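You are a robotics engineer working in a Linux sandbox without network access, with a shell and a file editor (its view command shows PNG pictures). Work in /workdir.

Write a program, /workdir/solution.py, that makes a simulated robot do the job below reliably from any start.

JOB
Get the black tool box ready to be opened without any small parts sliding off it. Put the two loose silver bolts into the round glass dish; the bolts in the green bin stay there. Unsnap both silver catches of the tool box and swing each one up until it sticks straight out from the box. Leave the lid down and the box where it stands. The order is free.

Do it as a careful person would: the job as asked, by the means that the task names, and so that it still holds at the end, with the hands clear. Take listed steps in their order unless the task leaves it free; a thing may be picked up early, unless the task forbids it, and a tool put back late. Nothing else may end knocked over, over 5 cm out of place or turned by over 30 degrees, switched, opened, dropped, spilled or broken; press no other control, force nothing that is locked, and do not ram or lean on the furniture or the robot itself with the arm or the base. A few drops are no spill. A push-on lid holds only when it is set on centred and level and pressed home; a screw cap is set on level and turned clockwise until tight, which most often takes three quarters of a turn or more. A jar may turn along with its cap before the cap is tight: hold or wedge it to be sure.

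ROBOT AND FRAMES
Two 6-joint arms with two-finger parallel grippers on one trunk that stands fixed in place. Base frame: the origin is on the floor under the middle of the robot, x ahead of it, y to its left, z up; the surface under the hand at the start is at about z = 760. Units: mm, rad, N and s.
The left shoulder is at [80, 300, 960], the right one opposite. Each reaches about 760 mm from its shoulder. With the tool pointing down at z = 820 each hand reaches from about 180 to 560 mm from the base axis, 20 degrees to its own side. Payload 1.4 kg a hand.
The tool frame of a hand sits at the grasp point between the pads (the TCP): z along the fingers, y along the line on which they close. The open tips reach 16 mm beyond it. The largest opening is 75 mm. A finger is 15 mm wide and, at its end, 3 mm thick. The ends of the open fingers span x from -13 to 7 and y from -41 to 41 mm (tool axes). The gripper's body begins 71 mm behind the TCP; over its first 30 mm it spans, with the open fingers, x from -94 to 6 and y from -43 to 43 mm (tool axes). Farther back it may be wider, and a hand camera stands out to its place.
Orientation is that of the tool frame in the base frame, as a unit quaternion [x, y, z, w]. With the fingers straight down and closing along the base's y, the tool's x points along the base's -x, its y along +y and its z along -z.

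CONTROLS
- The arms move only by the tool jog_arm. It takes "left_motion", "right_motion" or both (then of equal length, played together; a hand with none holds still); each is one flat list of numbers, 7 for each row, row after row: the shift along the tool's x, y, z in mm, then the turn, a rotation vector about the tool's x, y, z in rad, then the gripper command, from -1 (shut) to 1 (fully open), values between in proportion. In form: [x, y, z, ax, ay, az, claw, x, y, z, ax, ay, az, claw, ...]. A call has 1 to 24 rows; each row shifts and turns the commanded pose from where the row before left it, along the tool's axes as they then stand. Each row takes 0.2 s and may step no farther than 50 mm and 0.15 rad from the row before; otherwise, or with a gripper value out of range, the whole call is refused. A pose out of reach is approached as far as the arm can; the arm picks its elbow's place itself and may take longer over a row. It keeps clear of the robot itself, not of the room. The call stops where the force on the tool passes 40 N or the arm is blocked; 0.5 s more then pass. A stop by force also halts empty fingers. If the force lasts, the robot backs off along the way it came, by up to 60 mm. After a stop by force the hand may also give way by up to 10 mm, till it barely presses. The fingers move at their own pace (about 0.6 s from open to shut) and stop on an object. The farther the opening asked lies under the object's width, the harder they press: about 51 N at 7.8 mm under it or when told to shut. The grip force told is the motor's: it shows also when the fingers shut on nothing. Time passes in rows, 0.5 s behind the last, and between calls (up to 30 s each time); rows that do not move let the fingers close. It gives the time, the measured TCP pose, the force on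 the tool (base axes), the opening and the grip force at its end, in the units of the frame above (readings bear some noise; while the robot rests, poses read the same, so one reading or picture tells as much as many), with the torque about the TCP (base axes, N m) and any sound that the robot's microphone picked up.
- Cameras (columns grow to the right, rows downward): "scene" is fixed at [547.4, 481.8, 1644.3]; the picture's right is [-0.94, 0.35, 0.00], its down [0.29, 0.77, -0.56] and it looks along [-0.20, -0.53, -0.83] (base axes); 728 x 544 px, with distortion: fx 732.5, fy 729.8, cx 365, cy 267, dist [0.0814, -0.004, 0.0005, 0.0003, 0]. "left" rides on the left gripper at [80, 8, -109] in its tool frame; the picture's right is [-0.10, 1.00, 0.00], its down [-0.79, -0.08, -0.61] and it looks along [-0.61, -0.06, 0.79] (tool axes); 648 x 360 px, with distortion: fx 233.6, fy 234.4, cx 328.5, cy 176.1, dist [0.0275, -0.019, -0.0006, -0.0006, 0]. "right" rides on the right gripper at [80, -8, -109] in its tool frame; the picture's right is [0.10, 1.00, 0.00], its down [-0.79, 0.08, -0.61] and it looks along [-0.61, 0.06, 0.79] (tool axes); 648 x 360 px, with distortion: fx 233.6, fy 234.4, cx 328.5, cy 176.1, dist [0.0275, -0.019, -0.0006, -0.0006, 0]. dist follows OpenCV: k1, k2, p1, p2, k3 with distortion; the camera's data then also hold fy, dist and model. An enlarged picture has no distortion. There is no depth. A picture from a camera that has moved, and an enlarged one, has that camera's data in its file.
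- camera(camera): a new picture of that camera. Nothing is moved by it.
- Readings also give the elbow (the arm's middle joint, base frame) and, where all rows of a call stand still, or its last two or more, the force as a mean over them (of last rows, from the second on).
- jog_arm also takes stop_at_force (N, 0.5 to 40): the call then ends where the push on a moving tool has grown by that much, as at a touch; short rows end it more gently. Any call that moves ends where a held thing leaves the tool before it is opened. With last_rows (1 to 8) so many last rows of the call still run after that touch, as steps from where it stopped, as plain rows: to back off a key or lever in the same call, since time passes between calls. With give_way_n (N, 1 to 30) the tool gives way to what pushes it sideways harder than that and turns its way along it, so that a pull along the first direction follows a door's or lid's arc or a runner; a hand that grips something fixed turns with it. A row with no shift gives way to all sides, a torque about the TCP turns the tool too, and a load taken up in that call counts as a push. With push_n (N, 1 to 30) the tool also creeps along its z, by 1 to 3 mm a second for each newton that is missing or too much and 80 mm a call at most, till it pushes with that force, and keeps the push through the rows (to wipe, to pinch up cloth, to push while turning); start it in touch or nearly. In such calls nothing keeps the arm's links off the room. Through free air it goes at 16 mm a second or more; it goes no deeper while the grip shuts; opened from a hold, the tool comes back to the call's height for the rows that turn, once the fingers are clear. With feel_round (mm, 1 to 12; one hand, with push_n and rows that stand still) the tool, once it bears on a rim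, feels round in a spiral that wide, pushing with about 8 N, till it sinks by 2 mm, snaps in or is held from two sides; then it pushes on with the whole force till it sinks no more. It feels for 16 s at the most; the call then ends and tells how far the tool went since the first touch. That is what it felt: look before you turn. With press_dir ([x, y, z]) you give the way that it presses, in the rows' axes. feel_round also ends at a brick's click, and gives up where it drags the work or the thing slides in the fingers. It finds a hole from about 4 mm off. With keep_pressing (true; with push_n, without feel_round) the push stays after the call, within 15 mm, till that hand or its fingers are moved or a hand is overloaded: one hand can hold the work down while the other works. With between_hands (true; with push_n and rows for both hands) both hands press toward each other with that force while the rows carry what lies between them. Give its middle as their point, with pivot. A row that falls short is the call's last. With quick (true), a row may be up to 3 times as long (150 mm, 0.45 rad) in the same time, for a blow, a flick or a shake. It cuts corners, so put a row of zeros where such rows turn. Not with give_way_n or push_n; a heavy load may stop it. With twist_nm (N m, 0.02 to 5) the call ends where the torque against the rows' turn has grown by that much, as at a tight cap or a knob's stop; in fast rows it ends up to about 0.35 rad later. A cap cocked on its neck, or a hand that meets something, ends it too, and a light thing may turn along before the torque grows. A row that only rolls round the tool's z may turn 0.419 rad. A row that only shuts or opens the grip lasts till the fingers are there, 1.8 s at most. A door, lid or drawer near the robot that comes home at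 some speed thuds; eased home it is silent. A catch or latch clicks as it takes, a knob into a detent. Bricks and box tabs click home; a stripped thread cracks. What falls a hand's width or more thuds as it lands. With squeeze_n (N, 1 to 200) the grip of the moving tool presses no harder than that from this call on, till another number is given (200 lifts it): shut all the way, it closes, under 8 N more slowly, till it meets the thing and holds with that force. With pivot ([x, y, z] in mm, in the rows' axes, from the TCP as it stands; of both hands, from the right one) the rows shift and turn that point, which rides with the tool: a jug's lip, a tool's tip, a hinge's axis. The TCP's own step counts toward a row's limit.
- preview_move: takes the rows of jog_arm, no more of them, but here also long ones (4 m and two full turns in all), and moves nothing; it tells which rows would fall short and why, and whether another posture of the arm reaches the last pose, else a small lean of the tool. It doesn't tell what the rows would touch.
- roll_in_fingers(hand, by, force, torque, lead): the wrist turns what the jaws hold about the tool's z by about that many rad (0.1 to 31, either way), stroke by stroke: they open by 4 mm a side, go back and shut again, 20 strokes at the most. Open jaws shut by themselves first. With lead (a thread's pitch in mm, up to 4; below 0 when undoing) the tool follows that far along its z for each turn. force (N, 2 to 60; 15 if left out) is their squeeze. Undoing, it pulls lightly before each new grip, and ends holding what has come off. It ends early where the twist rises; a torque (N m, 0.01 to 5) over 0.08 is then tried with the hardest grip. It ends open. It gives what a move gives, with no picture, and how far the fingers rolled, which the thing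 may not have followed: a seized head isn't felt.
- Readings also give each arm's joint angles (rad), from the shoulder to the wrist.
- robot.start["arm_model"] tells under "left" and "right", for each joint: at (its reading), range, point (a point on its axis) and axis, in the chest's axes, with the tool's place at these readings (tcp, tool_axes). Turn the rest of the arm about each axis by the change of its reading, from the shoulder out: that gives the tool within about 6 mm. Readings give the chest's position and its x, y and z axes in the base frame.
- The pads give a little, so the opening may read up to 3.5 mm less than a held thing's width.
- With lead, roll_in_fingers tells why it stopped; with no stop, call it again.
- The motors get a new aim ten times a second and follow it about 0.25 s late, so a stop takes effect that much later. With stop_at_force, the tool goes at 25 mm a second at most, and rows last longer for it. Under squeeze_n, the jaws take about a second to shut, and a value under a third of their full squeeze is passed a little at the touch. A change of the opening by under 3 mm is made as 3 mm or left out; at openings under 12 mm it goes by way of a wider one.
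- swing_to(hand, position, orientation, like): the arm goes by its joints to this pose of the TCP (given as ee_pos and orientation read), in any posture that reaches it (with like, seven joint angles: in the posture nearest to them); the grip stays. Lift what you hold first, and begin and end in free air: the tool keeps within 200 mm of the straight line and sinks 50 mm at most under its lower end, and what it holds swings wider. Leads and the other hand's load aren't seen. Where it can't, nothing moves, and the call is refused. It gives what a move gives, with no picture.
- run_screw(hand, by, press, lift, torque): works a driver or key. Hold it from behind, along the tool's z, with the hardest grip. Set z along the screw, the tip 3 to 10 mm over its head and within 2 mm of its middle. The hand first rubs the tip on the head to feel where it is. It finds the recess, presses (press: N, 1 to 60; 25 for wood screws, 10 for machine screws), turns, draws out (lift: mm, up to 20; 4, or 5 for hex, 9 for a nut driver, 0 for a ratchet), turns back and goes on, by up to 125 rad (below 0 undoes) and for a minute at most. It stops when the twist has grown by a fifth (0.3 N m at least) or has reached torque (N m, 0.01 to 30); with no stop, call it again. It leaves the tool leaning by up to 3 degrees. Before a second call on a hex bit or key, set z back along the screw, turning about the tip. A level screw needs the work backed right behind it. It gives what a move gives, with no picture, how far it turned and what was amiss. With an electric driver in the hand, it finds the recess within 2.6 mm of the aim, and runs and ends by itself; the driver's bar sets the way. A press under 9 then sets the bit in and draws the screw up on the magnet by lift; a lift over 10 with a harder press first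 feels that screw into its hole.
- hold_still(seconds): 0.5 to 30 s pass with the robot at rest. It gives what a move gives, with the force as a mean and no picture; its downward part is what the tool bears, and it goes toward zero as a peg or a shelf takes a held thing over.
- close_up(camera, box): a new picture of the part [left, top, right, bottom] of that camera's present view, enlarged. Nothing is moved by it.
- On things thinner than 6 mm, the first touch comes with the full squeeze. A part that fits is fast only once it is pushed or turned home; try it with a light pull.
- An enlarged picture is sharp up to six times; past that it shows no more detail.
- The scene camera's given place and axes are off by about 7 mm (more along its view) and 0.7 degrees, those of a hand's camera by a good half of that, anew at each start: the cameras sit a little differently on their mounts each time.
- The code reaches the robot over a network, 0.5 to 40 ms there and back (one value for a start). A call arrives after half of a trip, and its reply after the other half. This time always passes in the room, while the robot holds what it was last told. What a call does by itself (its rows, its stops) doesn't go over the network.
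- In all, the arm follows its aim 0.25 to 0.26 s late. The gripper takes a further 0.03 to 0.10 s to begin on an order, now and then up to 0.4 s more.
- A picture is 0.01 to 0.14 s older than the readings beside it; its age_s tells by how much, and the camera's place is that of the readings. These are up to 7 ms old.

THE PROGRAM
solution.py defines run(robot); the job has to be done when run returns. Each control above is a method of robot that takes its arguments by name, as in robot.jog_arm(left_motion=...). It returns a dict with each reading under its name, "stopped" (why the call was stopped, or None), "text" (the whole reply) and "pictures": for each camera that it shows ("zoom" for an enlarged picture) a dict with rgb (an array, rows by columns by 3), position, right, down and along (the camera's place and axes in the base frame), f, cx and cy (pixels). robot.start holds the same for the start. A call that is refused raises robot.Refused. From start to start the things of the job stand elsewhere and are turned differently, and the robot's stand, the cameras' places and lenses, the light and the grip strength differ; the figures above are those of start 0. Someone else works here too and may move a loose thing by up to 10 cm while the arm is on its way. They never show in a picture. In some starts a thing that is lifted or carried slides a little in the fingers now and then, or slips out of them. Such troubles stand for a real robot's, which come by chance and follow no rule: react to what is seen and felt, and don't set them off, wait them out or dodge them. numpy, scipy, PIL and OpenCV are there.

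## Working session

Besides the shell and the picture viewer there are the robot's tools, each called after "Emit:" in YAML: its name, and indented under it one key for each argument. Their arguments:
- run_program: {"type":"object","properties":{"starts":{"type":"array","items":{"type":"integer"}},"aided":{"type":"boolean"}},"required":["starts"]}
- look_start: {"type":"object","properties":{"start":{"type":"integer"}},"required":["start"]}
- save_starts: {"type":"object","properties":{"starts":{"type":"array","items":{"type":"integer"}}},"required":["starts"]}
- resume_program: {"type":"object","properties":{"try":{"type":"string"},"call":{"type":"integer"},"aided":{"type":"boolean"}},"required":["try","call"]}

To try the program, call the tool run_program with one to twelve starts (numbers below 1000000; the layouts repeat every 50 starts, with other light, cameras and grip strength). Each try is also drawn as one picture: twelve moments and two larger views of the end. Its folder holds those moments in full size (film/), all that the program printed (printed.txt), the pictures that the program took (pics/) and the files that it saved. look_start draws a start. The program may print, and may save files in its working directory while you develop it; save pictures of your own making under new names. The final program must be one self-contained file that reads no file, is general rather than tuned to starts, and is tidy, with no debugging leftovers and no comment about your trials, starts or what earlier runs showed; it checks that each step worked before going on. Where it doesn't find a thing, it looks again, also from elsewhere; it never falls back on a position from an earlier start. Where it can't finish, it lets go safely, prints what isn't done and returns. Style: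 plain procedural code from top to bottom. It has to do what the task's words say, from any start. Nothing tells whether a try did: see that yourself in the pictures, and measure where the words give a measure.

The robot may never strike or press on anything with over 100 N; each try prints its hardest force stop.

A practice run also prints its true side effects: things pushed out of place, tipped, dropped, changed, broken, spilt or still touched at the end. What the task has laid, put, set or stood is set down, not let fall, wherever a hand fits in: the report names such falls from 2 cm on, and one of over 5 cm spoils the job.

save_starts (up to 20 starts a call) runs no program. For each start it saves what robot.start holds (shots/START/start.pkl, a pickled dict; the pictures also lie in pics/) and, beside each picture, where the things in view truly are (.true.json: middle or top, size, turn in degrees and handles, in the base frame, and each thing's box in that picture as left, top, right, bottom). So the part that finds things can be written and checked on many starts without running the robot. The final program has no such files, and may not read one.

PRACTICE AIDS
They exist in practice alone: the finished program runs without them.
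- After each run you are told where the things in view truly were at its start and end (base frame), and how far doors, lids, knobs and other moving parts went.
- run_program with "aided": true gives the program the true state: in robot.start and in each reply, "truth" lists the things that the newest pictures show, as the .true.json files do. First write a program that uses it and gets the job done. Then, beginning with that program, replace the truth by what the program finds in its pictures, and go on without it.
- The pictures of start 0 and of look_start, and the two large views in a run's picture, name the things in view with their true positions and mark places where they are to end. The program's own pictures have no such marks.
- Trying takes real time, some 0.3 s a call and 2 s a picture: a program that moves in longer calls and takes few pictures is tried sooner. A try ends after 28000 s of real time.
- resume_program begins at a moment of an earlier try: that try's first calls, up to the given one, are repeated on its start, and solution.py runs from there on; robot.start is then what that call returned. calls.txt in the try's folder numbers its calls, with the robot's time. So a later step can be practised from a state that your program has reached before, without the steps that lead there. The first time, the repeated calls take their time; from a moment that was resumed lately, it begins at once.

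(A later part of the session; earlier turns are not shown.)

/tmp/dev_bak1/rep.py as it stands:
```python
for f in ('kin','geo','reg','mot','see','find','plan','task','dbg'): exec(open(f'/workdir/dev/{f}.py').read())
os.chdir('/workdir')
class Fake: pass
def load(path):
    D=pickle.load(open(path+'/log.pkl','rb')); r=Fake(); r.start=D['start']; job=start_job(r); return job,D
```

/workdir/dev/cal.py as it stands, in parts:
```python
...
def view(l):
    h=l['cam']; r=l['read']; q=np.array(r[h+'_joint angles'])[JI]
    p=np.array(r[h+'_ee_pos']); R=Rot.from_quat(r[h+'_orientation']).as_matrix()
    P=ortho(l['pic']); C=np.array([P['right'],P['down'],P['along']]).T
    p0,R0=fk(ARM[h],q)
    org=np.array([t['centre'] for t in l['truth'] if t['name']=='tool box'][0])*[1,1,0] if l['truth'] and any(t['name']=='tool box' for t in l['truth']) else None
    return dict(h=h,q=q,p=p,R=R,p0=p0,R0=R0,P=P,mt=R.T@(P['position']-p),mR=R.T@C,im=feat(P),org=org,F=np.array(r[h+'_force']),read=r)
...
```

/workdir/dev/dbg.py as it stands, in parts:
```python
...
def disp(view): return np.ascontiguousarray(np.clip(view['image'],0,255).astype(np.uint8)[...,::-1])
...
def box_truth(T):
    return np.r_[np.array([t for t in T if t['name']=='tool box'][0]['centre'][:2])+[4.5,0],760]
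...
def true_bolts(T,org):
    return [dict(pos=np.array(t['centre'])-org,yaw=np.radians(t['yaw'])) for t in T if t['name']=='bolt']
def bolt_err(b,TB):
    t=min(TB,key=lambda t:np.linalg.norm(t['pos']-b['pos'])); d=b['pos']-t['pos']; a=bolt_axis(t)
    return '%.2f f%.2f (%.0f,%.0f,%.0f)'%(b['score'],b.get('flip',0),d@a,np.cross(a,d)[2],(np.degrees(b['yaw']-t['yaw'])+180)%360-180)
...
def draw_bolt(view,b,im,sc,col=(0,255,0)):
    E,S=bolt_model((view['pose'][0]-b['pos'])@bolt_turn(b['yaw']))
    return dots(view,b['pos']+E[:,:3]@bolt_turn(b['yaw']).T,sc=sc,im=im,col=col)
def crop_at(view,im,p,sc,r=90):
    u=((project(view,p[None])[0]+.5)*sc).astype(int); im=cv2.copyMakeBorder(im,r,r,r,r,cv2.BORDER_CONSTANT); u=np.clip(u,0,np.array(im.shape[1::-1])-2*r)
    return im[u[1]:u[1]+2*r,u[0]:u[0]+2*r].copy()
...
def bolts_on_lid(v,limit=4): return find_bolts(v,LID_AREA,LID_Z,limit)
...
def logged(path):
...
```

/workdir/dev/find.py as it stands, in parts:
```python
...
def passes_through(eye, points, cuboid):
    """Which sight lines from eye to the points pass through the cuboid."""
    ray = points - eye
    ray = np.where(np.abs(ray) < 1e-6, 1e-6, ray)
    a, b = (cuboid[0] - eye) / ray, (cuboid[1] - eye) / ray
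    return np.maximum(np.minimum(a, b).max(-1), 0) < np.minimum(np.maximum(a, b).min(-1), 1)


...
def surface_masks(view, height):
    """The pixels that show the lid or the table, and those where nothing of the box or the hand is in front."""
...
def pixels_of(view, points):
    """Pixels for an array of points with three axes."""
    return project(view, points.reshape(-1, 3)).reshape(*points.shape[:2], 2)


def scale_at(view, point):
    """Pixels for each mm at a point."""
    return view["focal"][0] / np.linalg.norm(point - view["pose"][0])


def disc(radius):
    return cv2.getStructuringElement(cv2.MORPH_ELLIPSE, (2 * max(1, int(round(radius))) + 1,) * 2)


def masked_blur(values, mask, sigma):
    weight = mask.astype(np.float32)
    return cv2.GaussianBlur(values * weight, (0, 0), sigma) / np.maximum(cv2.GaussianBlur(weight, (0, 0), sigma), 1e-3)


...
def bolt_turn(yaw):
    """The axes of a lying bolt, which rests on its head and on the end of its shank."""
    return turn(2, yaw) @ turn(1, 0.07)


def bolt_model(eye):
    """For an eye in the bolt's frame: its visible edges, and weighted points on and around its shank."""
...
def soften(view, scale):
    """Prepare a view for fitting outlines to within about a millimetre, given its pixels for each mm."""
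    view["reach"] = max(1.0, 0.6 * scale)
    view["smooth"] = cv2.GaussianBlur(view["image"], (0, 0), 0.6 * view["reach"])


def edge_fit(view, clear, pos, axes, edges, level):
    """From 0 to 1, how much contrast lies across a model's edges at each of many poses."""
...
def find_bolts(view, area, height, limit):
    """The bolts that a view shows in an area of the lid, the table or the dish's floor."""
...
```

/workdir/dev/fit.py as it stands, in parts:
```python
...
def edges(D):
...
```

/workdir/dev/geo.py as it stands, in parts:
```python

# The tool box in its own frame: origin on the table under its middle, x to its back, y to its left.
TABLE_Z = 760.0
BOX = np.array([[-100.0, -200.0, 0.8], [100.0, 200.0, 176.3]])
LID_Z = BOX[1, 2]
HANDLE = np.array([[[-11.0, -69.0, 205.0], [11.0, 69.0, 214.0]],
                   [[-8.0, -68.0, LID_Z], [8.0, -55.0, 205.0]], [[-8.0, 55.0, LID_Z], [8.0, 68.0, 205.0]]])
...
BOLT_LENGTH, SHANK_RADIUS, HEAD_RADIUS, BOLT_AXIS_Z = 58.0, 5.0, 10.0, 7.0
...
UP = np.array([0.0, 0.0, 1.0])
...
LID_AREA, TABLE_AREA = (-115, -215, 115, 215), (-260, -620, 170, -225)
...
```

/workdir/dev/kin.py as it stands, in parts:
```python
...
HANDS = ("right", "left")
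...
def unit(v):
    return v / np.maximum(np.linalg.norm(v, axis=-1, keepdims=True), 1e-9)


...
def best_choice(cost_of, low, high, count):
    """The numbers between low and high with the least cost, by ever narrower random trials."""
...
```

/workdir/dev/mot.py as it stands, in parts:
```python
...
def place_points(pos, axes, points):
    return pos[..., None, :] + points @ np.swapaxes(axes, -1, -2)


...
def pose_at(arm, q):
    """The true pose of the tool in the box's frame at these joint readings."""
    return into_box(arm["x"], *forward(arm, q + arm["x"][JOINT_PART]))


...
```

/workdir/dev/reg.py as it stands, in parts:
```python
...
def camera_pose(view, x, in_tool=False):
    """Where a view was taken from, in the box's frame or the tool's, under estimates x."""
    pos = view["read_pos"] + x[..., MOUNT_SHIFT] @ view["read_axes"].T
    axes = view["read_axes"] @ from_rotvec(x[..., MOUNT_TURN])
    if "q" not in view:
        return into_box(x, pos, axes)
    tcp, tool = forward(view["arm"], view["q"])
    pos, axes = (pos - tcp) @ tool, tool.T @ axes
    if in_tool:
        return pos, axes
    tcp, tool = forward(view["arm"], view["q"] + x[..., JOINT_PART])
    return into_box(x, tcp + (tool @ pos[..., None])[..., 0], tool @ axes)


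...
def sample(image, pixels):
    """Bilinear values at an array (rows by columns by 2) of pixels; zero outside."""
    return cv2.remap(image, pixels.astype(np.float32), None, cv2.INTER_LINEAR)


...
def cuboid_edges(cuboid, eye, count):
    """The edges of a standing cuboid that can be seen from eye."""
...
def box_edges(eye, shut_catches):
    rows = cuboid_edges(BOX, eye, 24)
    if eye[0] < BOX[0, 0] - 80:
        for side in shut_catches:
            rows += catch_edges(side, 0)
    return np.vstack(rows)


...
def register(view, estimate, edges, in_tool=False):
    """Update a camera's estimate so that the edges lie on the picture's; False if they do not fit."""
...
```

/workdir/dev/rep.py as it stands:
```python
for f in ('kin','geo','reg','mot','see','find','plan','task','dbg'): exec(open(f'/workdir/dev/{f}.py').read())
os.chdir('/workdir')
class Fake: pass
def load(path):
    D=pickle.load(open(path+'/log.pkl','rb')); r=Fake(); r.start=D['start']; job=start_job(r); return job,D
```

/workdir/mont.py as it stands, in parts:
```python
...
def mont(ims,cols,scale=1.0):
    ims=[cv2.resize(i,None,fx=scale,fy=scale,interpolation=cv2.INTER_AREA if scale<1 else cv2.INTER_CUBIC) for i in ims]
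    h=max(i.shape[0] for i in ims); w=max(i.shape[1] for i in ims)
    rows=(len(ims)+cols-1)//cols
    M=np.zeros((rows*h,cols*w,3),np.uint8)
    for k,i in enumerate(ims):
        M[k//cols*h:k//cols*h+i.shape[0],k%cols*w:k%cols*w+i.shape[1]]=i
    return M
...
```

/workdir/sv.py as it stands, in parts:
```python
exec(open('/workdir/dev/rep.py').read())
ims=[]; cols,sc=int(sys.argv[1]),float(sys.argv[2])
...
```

View /tmp/m.png

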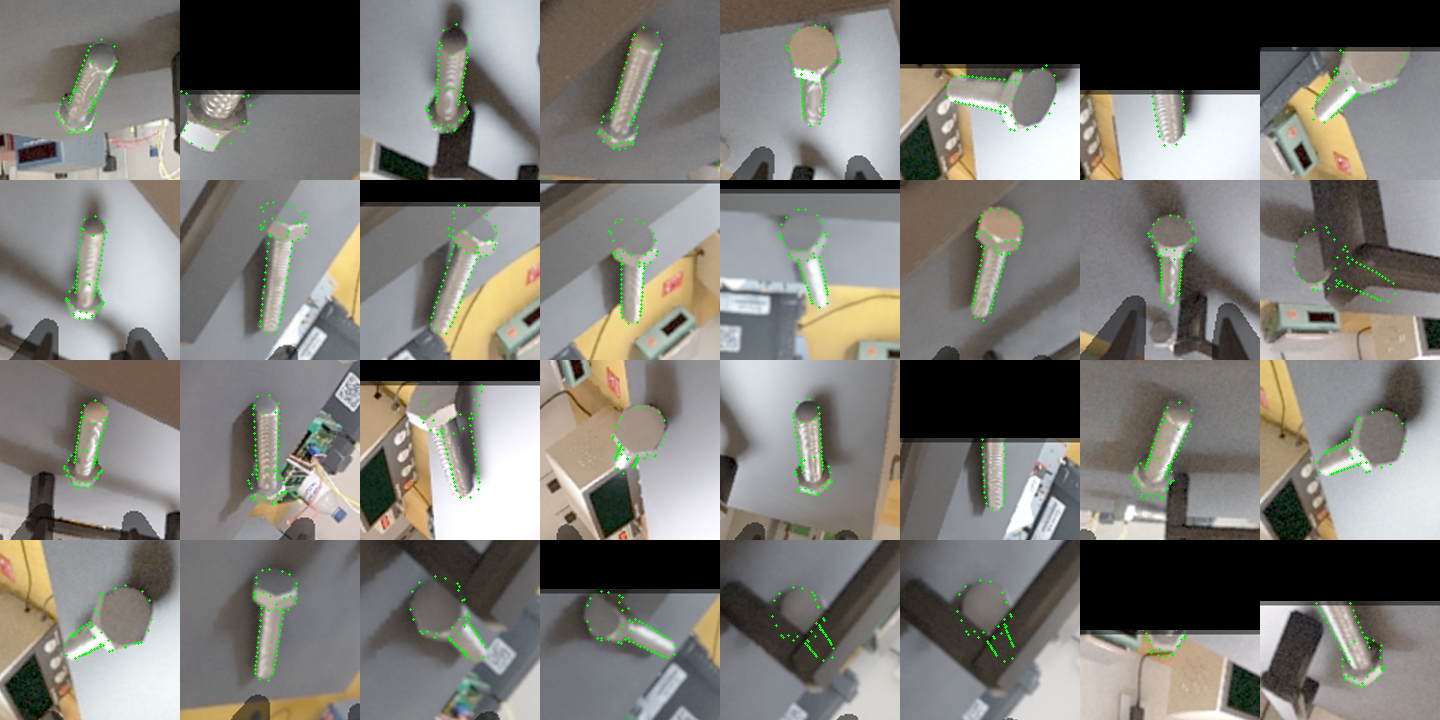

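```bash
cd /workdir && cat > /tmp/t26.py <<'E'
exec(open('/workdir/dev/rep.py').read())
# cache: hand views with bolt pixel measurement
if not os.path.exists('/tmp/seq.pkl'):
    R=[]
    for r in sorted(glob.glob('runs/016_*')+glob.glob('runs/018_*')):
        job,D=load(r); V=logged(r); seq=[]; seen=set(); org=V[0]['org']
        for v in V:
            if any(t['name']=='tool box' for t in v['truth']): org=box_truth(v['truth'])
            if v['cam']!='right' or v['zoom']: continue
            if 'catch' in v['tag'] or len(seq)>11: break
            m=[m for m in D['mov'] if m['h']=='right' and m['t']<=v['read']['t']][-1]
            w={k:v[k] for k in ('clear','focal','centre','dist','read_pos','read_axes','q','tag','i')}; w['image']=v['image'].astype(np.float16); w['lag']=m['path'][-1]-v['q']
            if 'hover' in v['tag']:
                tcp=pose_at(v['arm']|{'x':v['x']},v['q'])[0]; b=min(true_bolts(v['truth'],org),key=lambda b:np.linalg.norm(b['pos']-tcp)); b['pos'][2]=LID_Z+BOLT_AXIS_Z
                eye=v['pose'][0]; soften(v,scale_at(v,b['pos'])); clear=surface_masks(v,LID_Z)[1]
                E,S=bolt_model((eye-b['pos'])@bolt_turn(b['yaw'])); s=unit(b['pos']-eye); l=unit(np.cross(UP,s)); u=np.cross(s,l)
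                best,c=best_choice(lambda t:-edge_fit(v,clear,b['pos']+t[:,:1]*l+t[:,1:2]*u,bolt_turn(b['yaw']+t[:,2]),E,10),(-9,-9,-.06),(9,9,.06),6000)
                key=tuple(b['pos'].round(-1))
                if -c>.6 and key not in seen: w['mark']=b['pos'],(b['pos']+best[0]*l+best[1]*u-eye)@v['pose'][1]; seen.add(key)
            seq.append(w)
        while 'mark' not in seq[-1]: seq.pop()
        job,D=load(r); R.append((r,job['right'],seq))
    pickle.dump(R,open('/tmp/seq.pkl','wb'))
R=pickle.load(open('/tmp/seq.pkl','rb'))
def handle_edges(eye,n):
    rows=np.vstack(sum((cuboid_edges(p,eye,c) for p,c in zip(HANDLE+[[.5],[-.5]],(n,3,3))),[]))
    hidden=np.any([passes_through(eye,rows[:,:3],p+[[1],[-1]]) for p in (*HANDLE,BOX)],axis=0)
    return rows[~hidden]
for hand,noise,slack in eval(sys.argv[1]):
    E=[]
    for r,arm0,seq in R:
        arm=dict(arm0)
        for w in seq:
            v=dict(w,arm=arm,image=w['image'].astype(np.float32)); v['q']=w['q']
            sl=np.radians([-.145,0,0,0,-.05,-.09])*np.sign(w['lag'])*slack
            arm['x']=arm['x']+np.r_[0,0,0,0,sl,np.zeros(6)]
            arm['cov']=arm['cov']+np.diag(np.r_[.3,.3,0,0,[noise]*6,[0]*6]**2); eye=camera_pose(v,arm['x'])[0]
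            ed=box_edges(eye,HANDS)
            if hand: ed=np.vstack([ed,handle_edges(eye,hand)])
            register(v,arm,ed); eye,ax=camera_pose(v,arm['x']); arm['x']=arm['x']-np.r_[0,0,0,0,sl,np.zeros(6)]
            if 'mark' in w:
                p,c=w['mark']; s=unit(p-eye); l=unit(np.cross(UP,s)); d=eye+ax@c-p; E.append((d@l,d@np.cross(s,l)))
    E=np.array(E); print(hand,noise,slack,len(E),'mean',E.mean(0),'rms',np.sqrt((E**2).mean(0)),'max',np.abs(E).max(0),flush=True)
E
time python3 /tmp/t26.py "[(0,.0015,0),(0,.0015,1),(12,.0015,0),(12,.0015,1),(12,.003,1),(0,.003,1),(0,.0007,1),(24,.003,0)]"
```

```text
0 0.0015 0 25 mean [-0.46  0.81] rms [1.71 2.1 ] max [3.91 4.78]
0 0.0015 1 25 mean [-0.82  1.31] rms [2.15 3.13] max [5.89 7.69]
12 0.0015 0 25 mean [-0.11  0.12] rms [1.32 1.41] max [3.39 3.54]
12 0.0015 1 25 mean [-0.33  0.11] rms [1.25 1.58] max [3.48 3.71]
12 0.003 1 25 mean [ 0.03 -0.04] rms [1.28 1.28] max [3.98 2.4 ]
0 0.003 1 25 mean [-0.46  0.98] rms [1.88 2.54] max [4.71 5.42]
0 0.0007 1 25 mean [-0.97  1.29] rms [2.34 2.78] max [5.54 6.69]
24 0.003 0 25 mean [ 0.   -0.08] rms [1.3  1.24] max [3.95 2.33]
real	6m33.252s
user	8m15.158s
sys	0m25.487s
```

```bash
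cd /workdir && cat > /tmp/t27.py <<'E'
exec(open('/workdir/dev/rep.py').read())
ims=[]; Z=pickle.load(open('/tmp/zooms.pkl','rb')); Z=[z for z in Z if '016_' not in z['path'] and '018_' not in z['path']]; print(len(Z),Z[0].keys())
for r in sorted(glob.glob('runs/016_*')+glob.glob('runs/018_*')):
    V=logged(r); seen=[]; org=V[0]['org']
    for v in V:
        if any(t['name']=='tool box' for t in v['truth']): org=box_truth(v['truth'])
        if v['cam']=='scene':
            TB=[b for b in true_bolts(v['truth'],org) if b['pos'][2]>150]; key=tuple(np.round([t['pos'] for t in TB],-1).ravel())
            if key in seen or not TB: continue
            seen.append(key); w={k:v[k] for k in ('clear','focal','centre','dist','pose')}; w.update(image=v['image'].astype(np.float16),TB=TB,path='%s#%d'%(r[5:],v['i'])); Z.append(w)
            if (r[-2:]=='34' and v['i'] in(11,23)) or (r[-2:]=='24' and v['i'] in(13,21)):
                find_bolts(v,LID_AREA,LID_Z,0); b=TB[0]
                ims+=[crop_at(v,disp(v),b['pos'],1,130),crop_at(v,cv2.cvtColor(np.uint8(127+127*v['evidence']),cv2.COLOR_GRAY2BGR),b['pos'],1,130)]
pickle.dump(Z,open('/tmp/zooms.pkl','wb')); print(len(Z))
cv2.imwrite('/tmp/m.png',mont(ims,4,1.3))
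E
python3 /tmp/t27.py
```

```text
14 dict_keys(['image', 'clear', 'read_pos', 'read_axes', 'focal', 'centre', 'dist', 'fit', 'pose', 'TB', 'path'])
47
```

View /tmp/m.png

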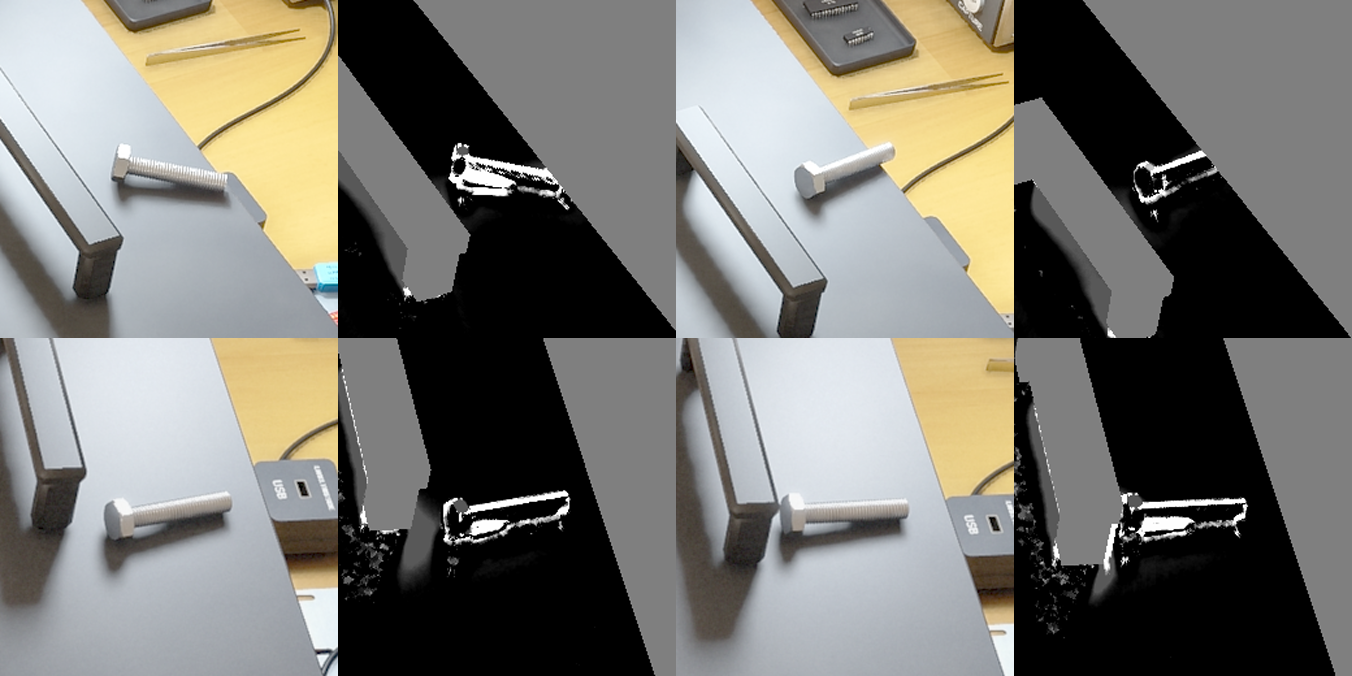

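```bash
cd /workdir && cat > /tmp/t28.py <<'E'
exec(open('/workdir/dev/rep.py').read())
cv2.setNumThreads(1)
PAR=dict(soft=0,fill=0,dark=0,cover=.4,level=10)
def metal_evidence(view, mask, scale):
    grey = cv2.GaussianBlur(view["image"].mean(2), (0, 0), 0.6)
    kernel = disc(2 * scale)
    streaks = cv2.morphologyEx(grey, cv2.MORPH_CLOSE, kernel) - cv2.morphologyEx(grey, cv2.MORPH_OPEN, kernel)
    level = max(6.0, 3 * np.median(streaks[mask]))
    filled = np.where(mask, grey, masked_blur(grey, mask, 12 * scale))
    ground = cv2.medianBlur(np.uint8(np.clip(filled, 0, 255)), 2 * min(int(22 * scale), 100) + 1)
    e=np.float32(np.clip(1.5 * np.log(streaks / level + 1e-3), -1,1))
    if PAR['fill']: e=cv2.morphologyEx(np.where(mask,e,-1).astype(np.float32),cv2.MORPH_CLOSE,disc(PAR['fill']*scale))
    evidence = e + np.clip((grey - ground) / 30 - 0.3, 0, 0.7)-PAR['dark']*np.clip((ground-grey)/40-.3,0,1)
    return (np.clip(evidence, -1, 1) * mask).astype(np.float32)
def edge_fit(view, clear, pos, axes, edges, level):
    level=PAR['level']
    pixels = pixels_of(view, place_points(pos, axes, edges[:, :3]))
    along = view["reach"] * unit(pixels_of(view, place_points(pos, axes, edges[:, :3] + edges[:, 3:])) - pixels)
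    across = along @ [[0, 1], [-1, 0]]
    im=view['sharp']
    step, drift = (np.linalg.norm(sample(im, pixels + d) - sample(im, pixels - d), axis=-1) for d in (across, along))
    contrast = np.maximum(step - drift, 0)
    seen = sample(clear, pixels) > 0.99
    return np.where(seen, contrast ** 2 / (contrast ** 2 + level ** 2), 0.3).mean(1)
def soften(view, scale):
    view["reach"] = r= max(1.0, 0.6 * scale)
    view["sharp"] = cv2.GaussianBlur(view["image"], (0, 0), 0.6 * r)-PAR['soft']*cv2.GaussianBlur(view["image"], (0, 0), 2.5 * r)
Z=pickle.load(open('/tmp/zooms.pkl','rb'))
base=dict(PAR)
for ch in eval(sys.argv[1]):
    PAR.update(base); PAR.update(ch); tr=[]; fa=[]; er=[]; miss=0; bad=[]
    for v in Z:
        v=dict(v,image=v['image'].astype(np.float32)); B=bolts_on_lid(v,3); TB=[t for t in v['TB'] if t['pos'][2]>150]; hit=0
        for b in B:
            t=min(TB,key=lambda t:np.linalg.norm(t['pos']-b['pos'])); d=np.linalg.norm((t['pos']-b['pos'])[:2]); dy=abs((np.degrees(b['yaw']-t['yaw'])+180)%360-180)
            if d<6 and dy<9: tr.append(b['score']); er.append(d); hit+=1
            else: fa.append(b['score'])
        if hit<len(TB): bad.append(v['path'])
    print(ch,'miss',bad,'true',np.sort(tr)[:5],'false',np.sort(fa)[-5:],'err %.2f'%np.sqrt(np.mean(np.square(er))),flush=True)
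E
export OMP_NUM_THREADS=1 OPENBLAS_NUM_THREADS=1; (timeout 570 python3 /tmp/t28.py "[{},dict(soft=1),dict(fill=4,dark=1.5),dict(soft=1,level=7,fill=4,dark=1.5)]" > /tmp/o1 &  timeout 570 python3 /tmp/t28.py "[dict(fill=4),dict(dark=1.5),dict(soft=1,level=7),dict(soft=.7,level=7,fill=3,dark=1)]" > /tmp/o2; wait); cat /tmp/o1 /tmp/o2
```

```text
{} miss ['018_start34#23'] true [0.67 0.78 0.8  0.81 0.81] false [0.54 0.57 0.62 0.69 0.69] err 1.37
{'soft': 1} miss ['runs/014_start87', '018_start34#23', '018_start34#25'] true [0.64 0.7  0.7  0.72 0.73] false [0.48 0.5  0.52 0.58 0.73] err 1.45
{'fill': 4, 'dark': 1.5} miss ['runs/014_start139'] true [0.77 0.79 0.84 0.89 0.92] false [0.55 0.57 0.58 0.59 0.64] err 1.32
{'soft': 1, 'level': 7, 'fill': 4, 'dark': 1.5} miss ['runs/014_start139'] true [0.83 0.84 0.85 0.85 0.85] false [0.5  0.51 0.51 0.58 0.76] err 1.45
{'fill': 4} miss [] true [0.69 0.77 0.77 0.86 0.88] false [0.62 0.68 0.8  0.83 0.88] err 1.51
{'dark': 1.5} miss ['016_start2#4'] true [0.64 0.65 0.75 0.8  0.8 ] false [0.53 0.57 0.59 0.62 0.82] err 1.36
{'soft': 1, 'level': 7} miss ['018_start34#23'] true [0.72 0.74 0.78 0.78 0.8 ] false [0.46 0.51 0.54 0.55 0.62] err 1.40
{'soft': 0.7, 'level': 7, 'fill': 3, 'dark': 1} miss ['runs/014_start139'] true [0.83 0.84 0.85 0.92 0.93] false [0.5  0.51 0.59 0.6  0.73] err 1.34
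```

```bash
cd /workdir && cat > /tmp/t29.py <<'E'
src=open('/tmp/t28.py').read(); exec(src[:src.index('base=dict(PAR)')])
PAR.update(dict(soft=.7,level=7,fill=3,dark=1)); ims=[]
for v in Z:
    if v['path'] in('runs/014_start139','runs/014_start87','016_start2#4','018_start34#23'):
        v=dict(v,image=v['image'].astype(np.float32)); B=bolts_on_lid(v,3); print(v['path'],[bolt_err(b,v['TB']) for b in B]); im=disp(v)
        for b in B: draw_bolt(v,b,im,1,(0,0,255))
        for t in v['TB']: ims+=[crop_at(v,im,t['pos'],1,90),crop_at(v,cv2.cvtColor(np.uint8(127+127*v['evidence']),cv2.COLOR_GRAY2BGR),t['pos'],1,90)]
cv2.imwrite('/tmp/m.png',mont(ims,6,1.3))
E
python3 /tmp/t29.py
```

```text
runs/014_start139 ['1.12 f0.20 (2,2,1)', '0.73 f0.15 (0,1,9)']
runs/014_start87 ['1.17 f0.41 (0,0,-0)', '1.11 f0.20 (-0,1,1)']
016_start2#4 ['1.10 f0.35 (0,1,1)', '0.96 f0.07 (0,0,1)', '0.59 f0.08 (-33,-11,-148)']
018_start34#23 ['0.85 f0.34 (0,-1,2)', '0.50 f0.05 (-39,-14,-105)', '0.36 f0.01 (-43,5,74)']
```

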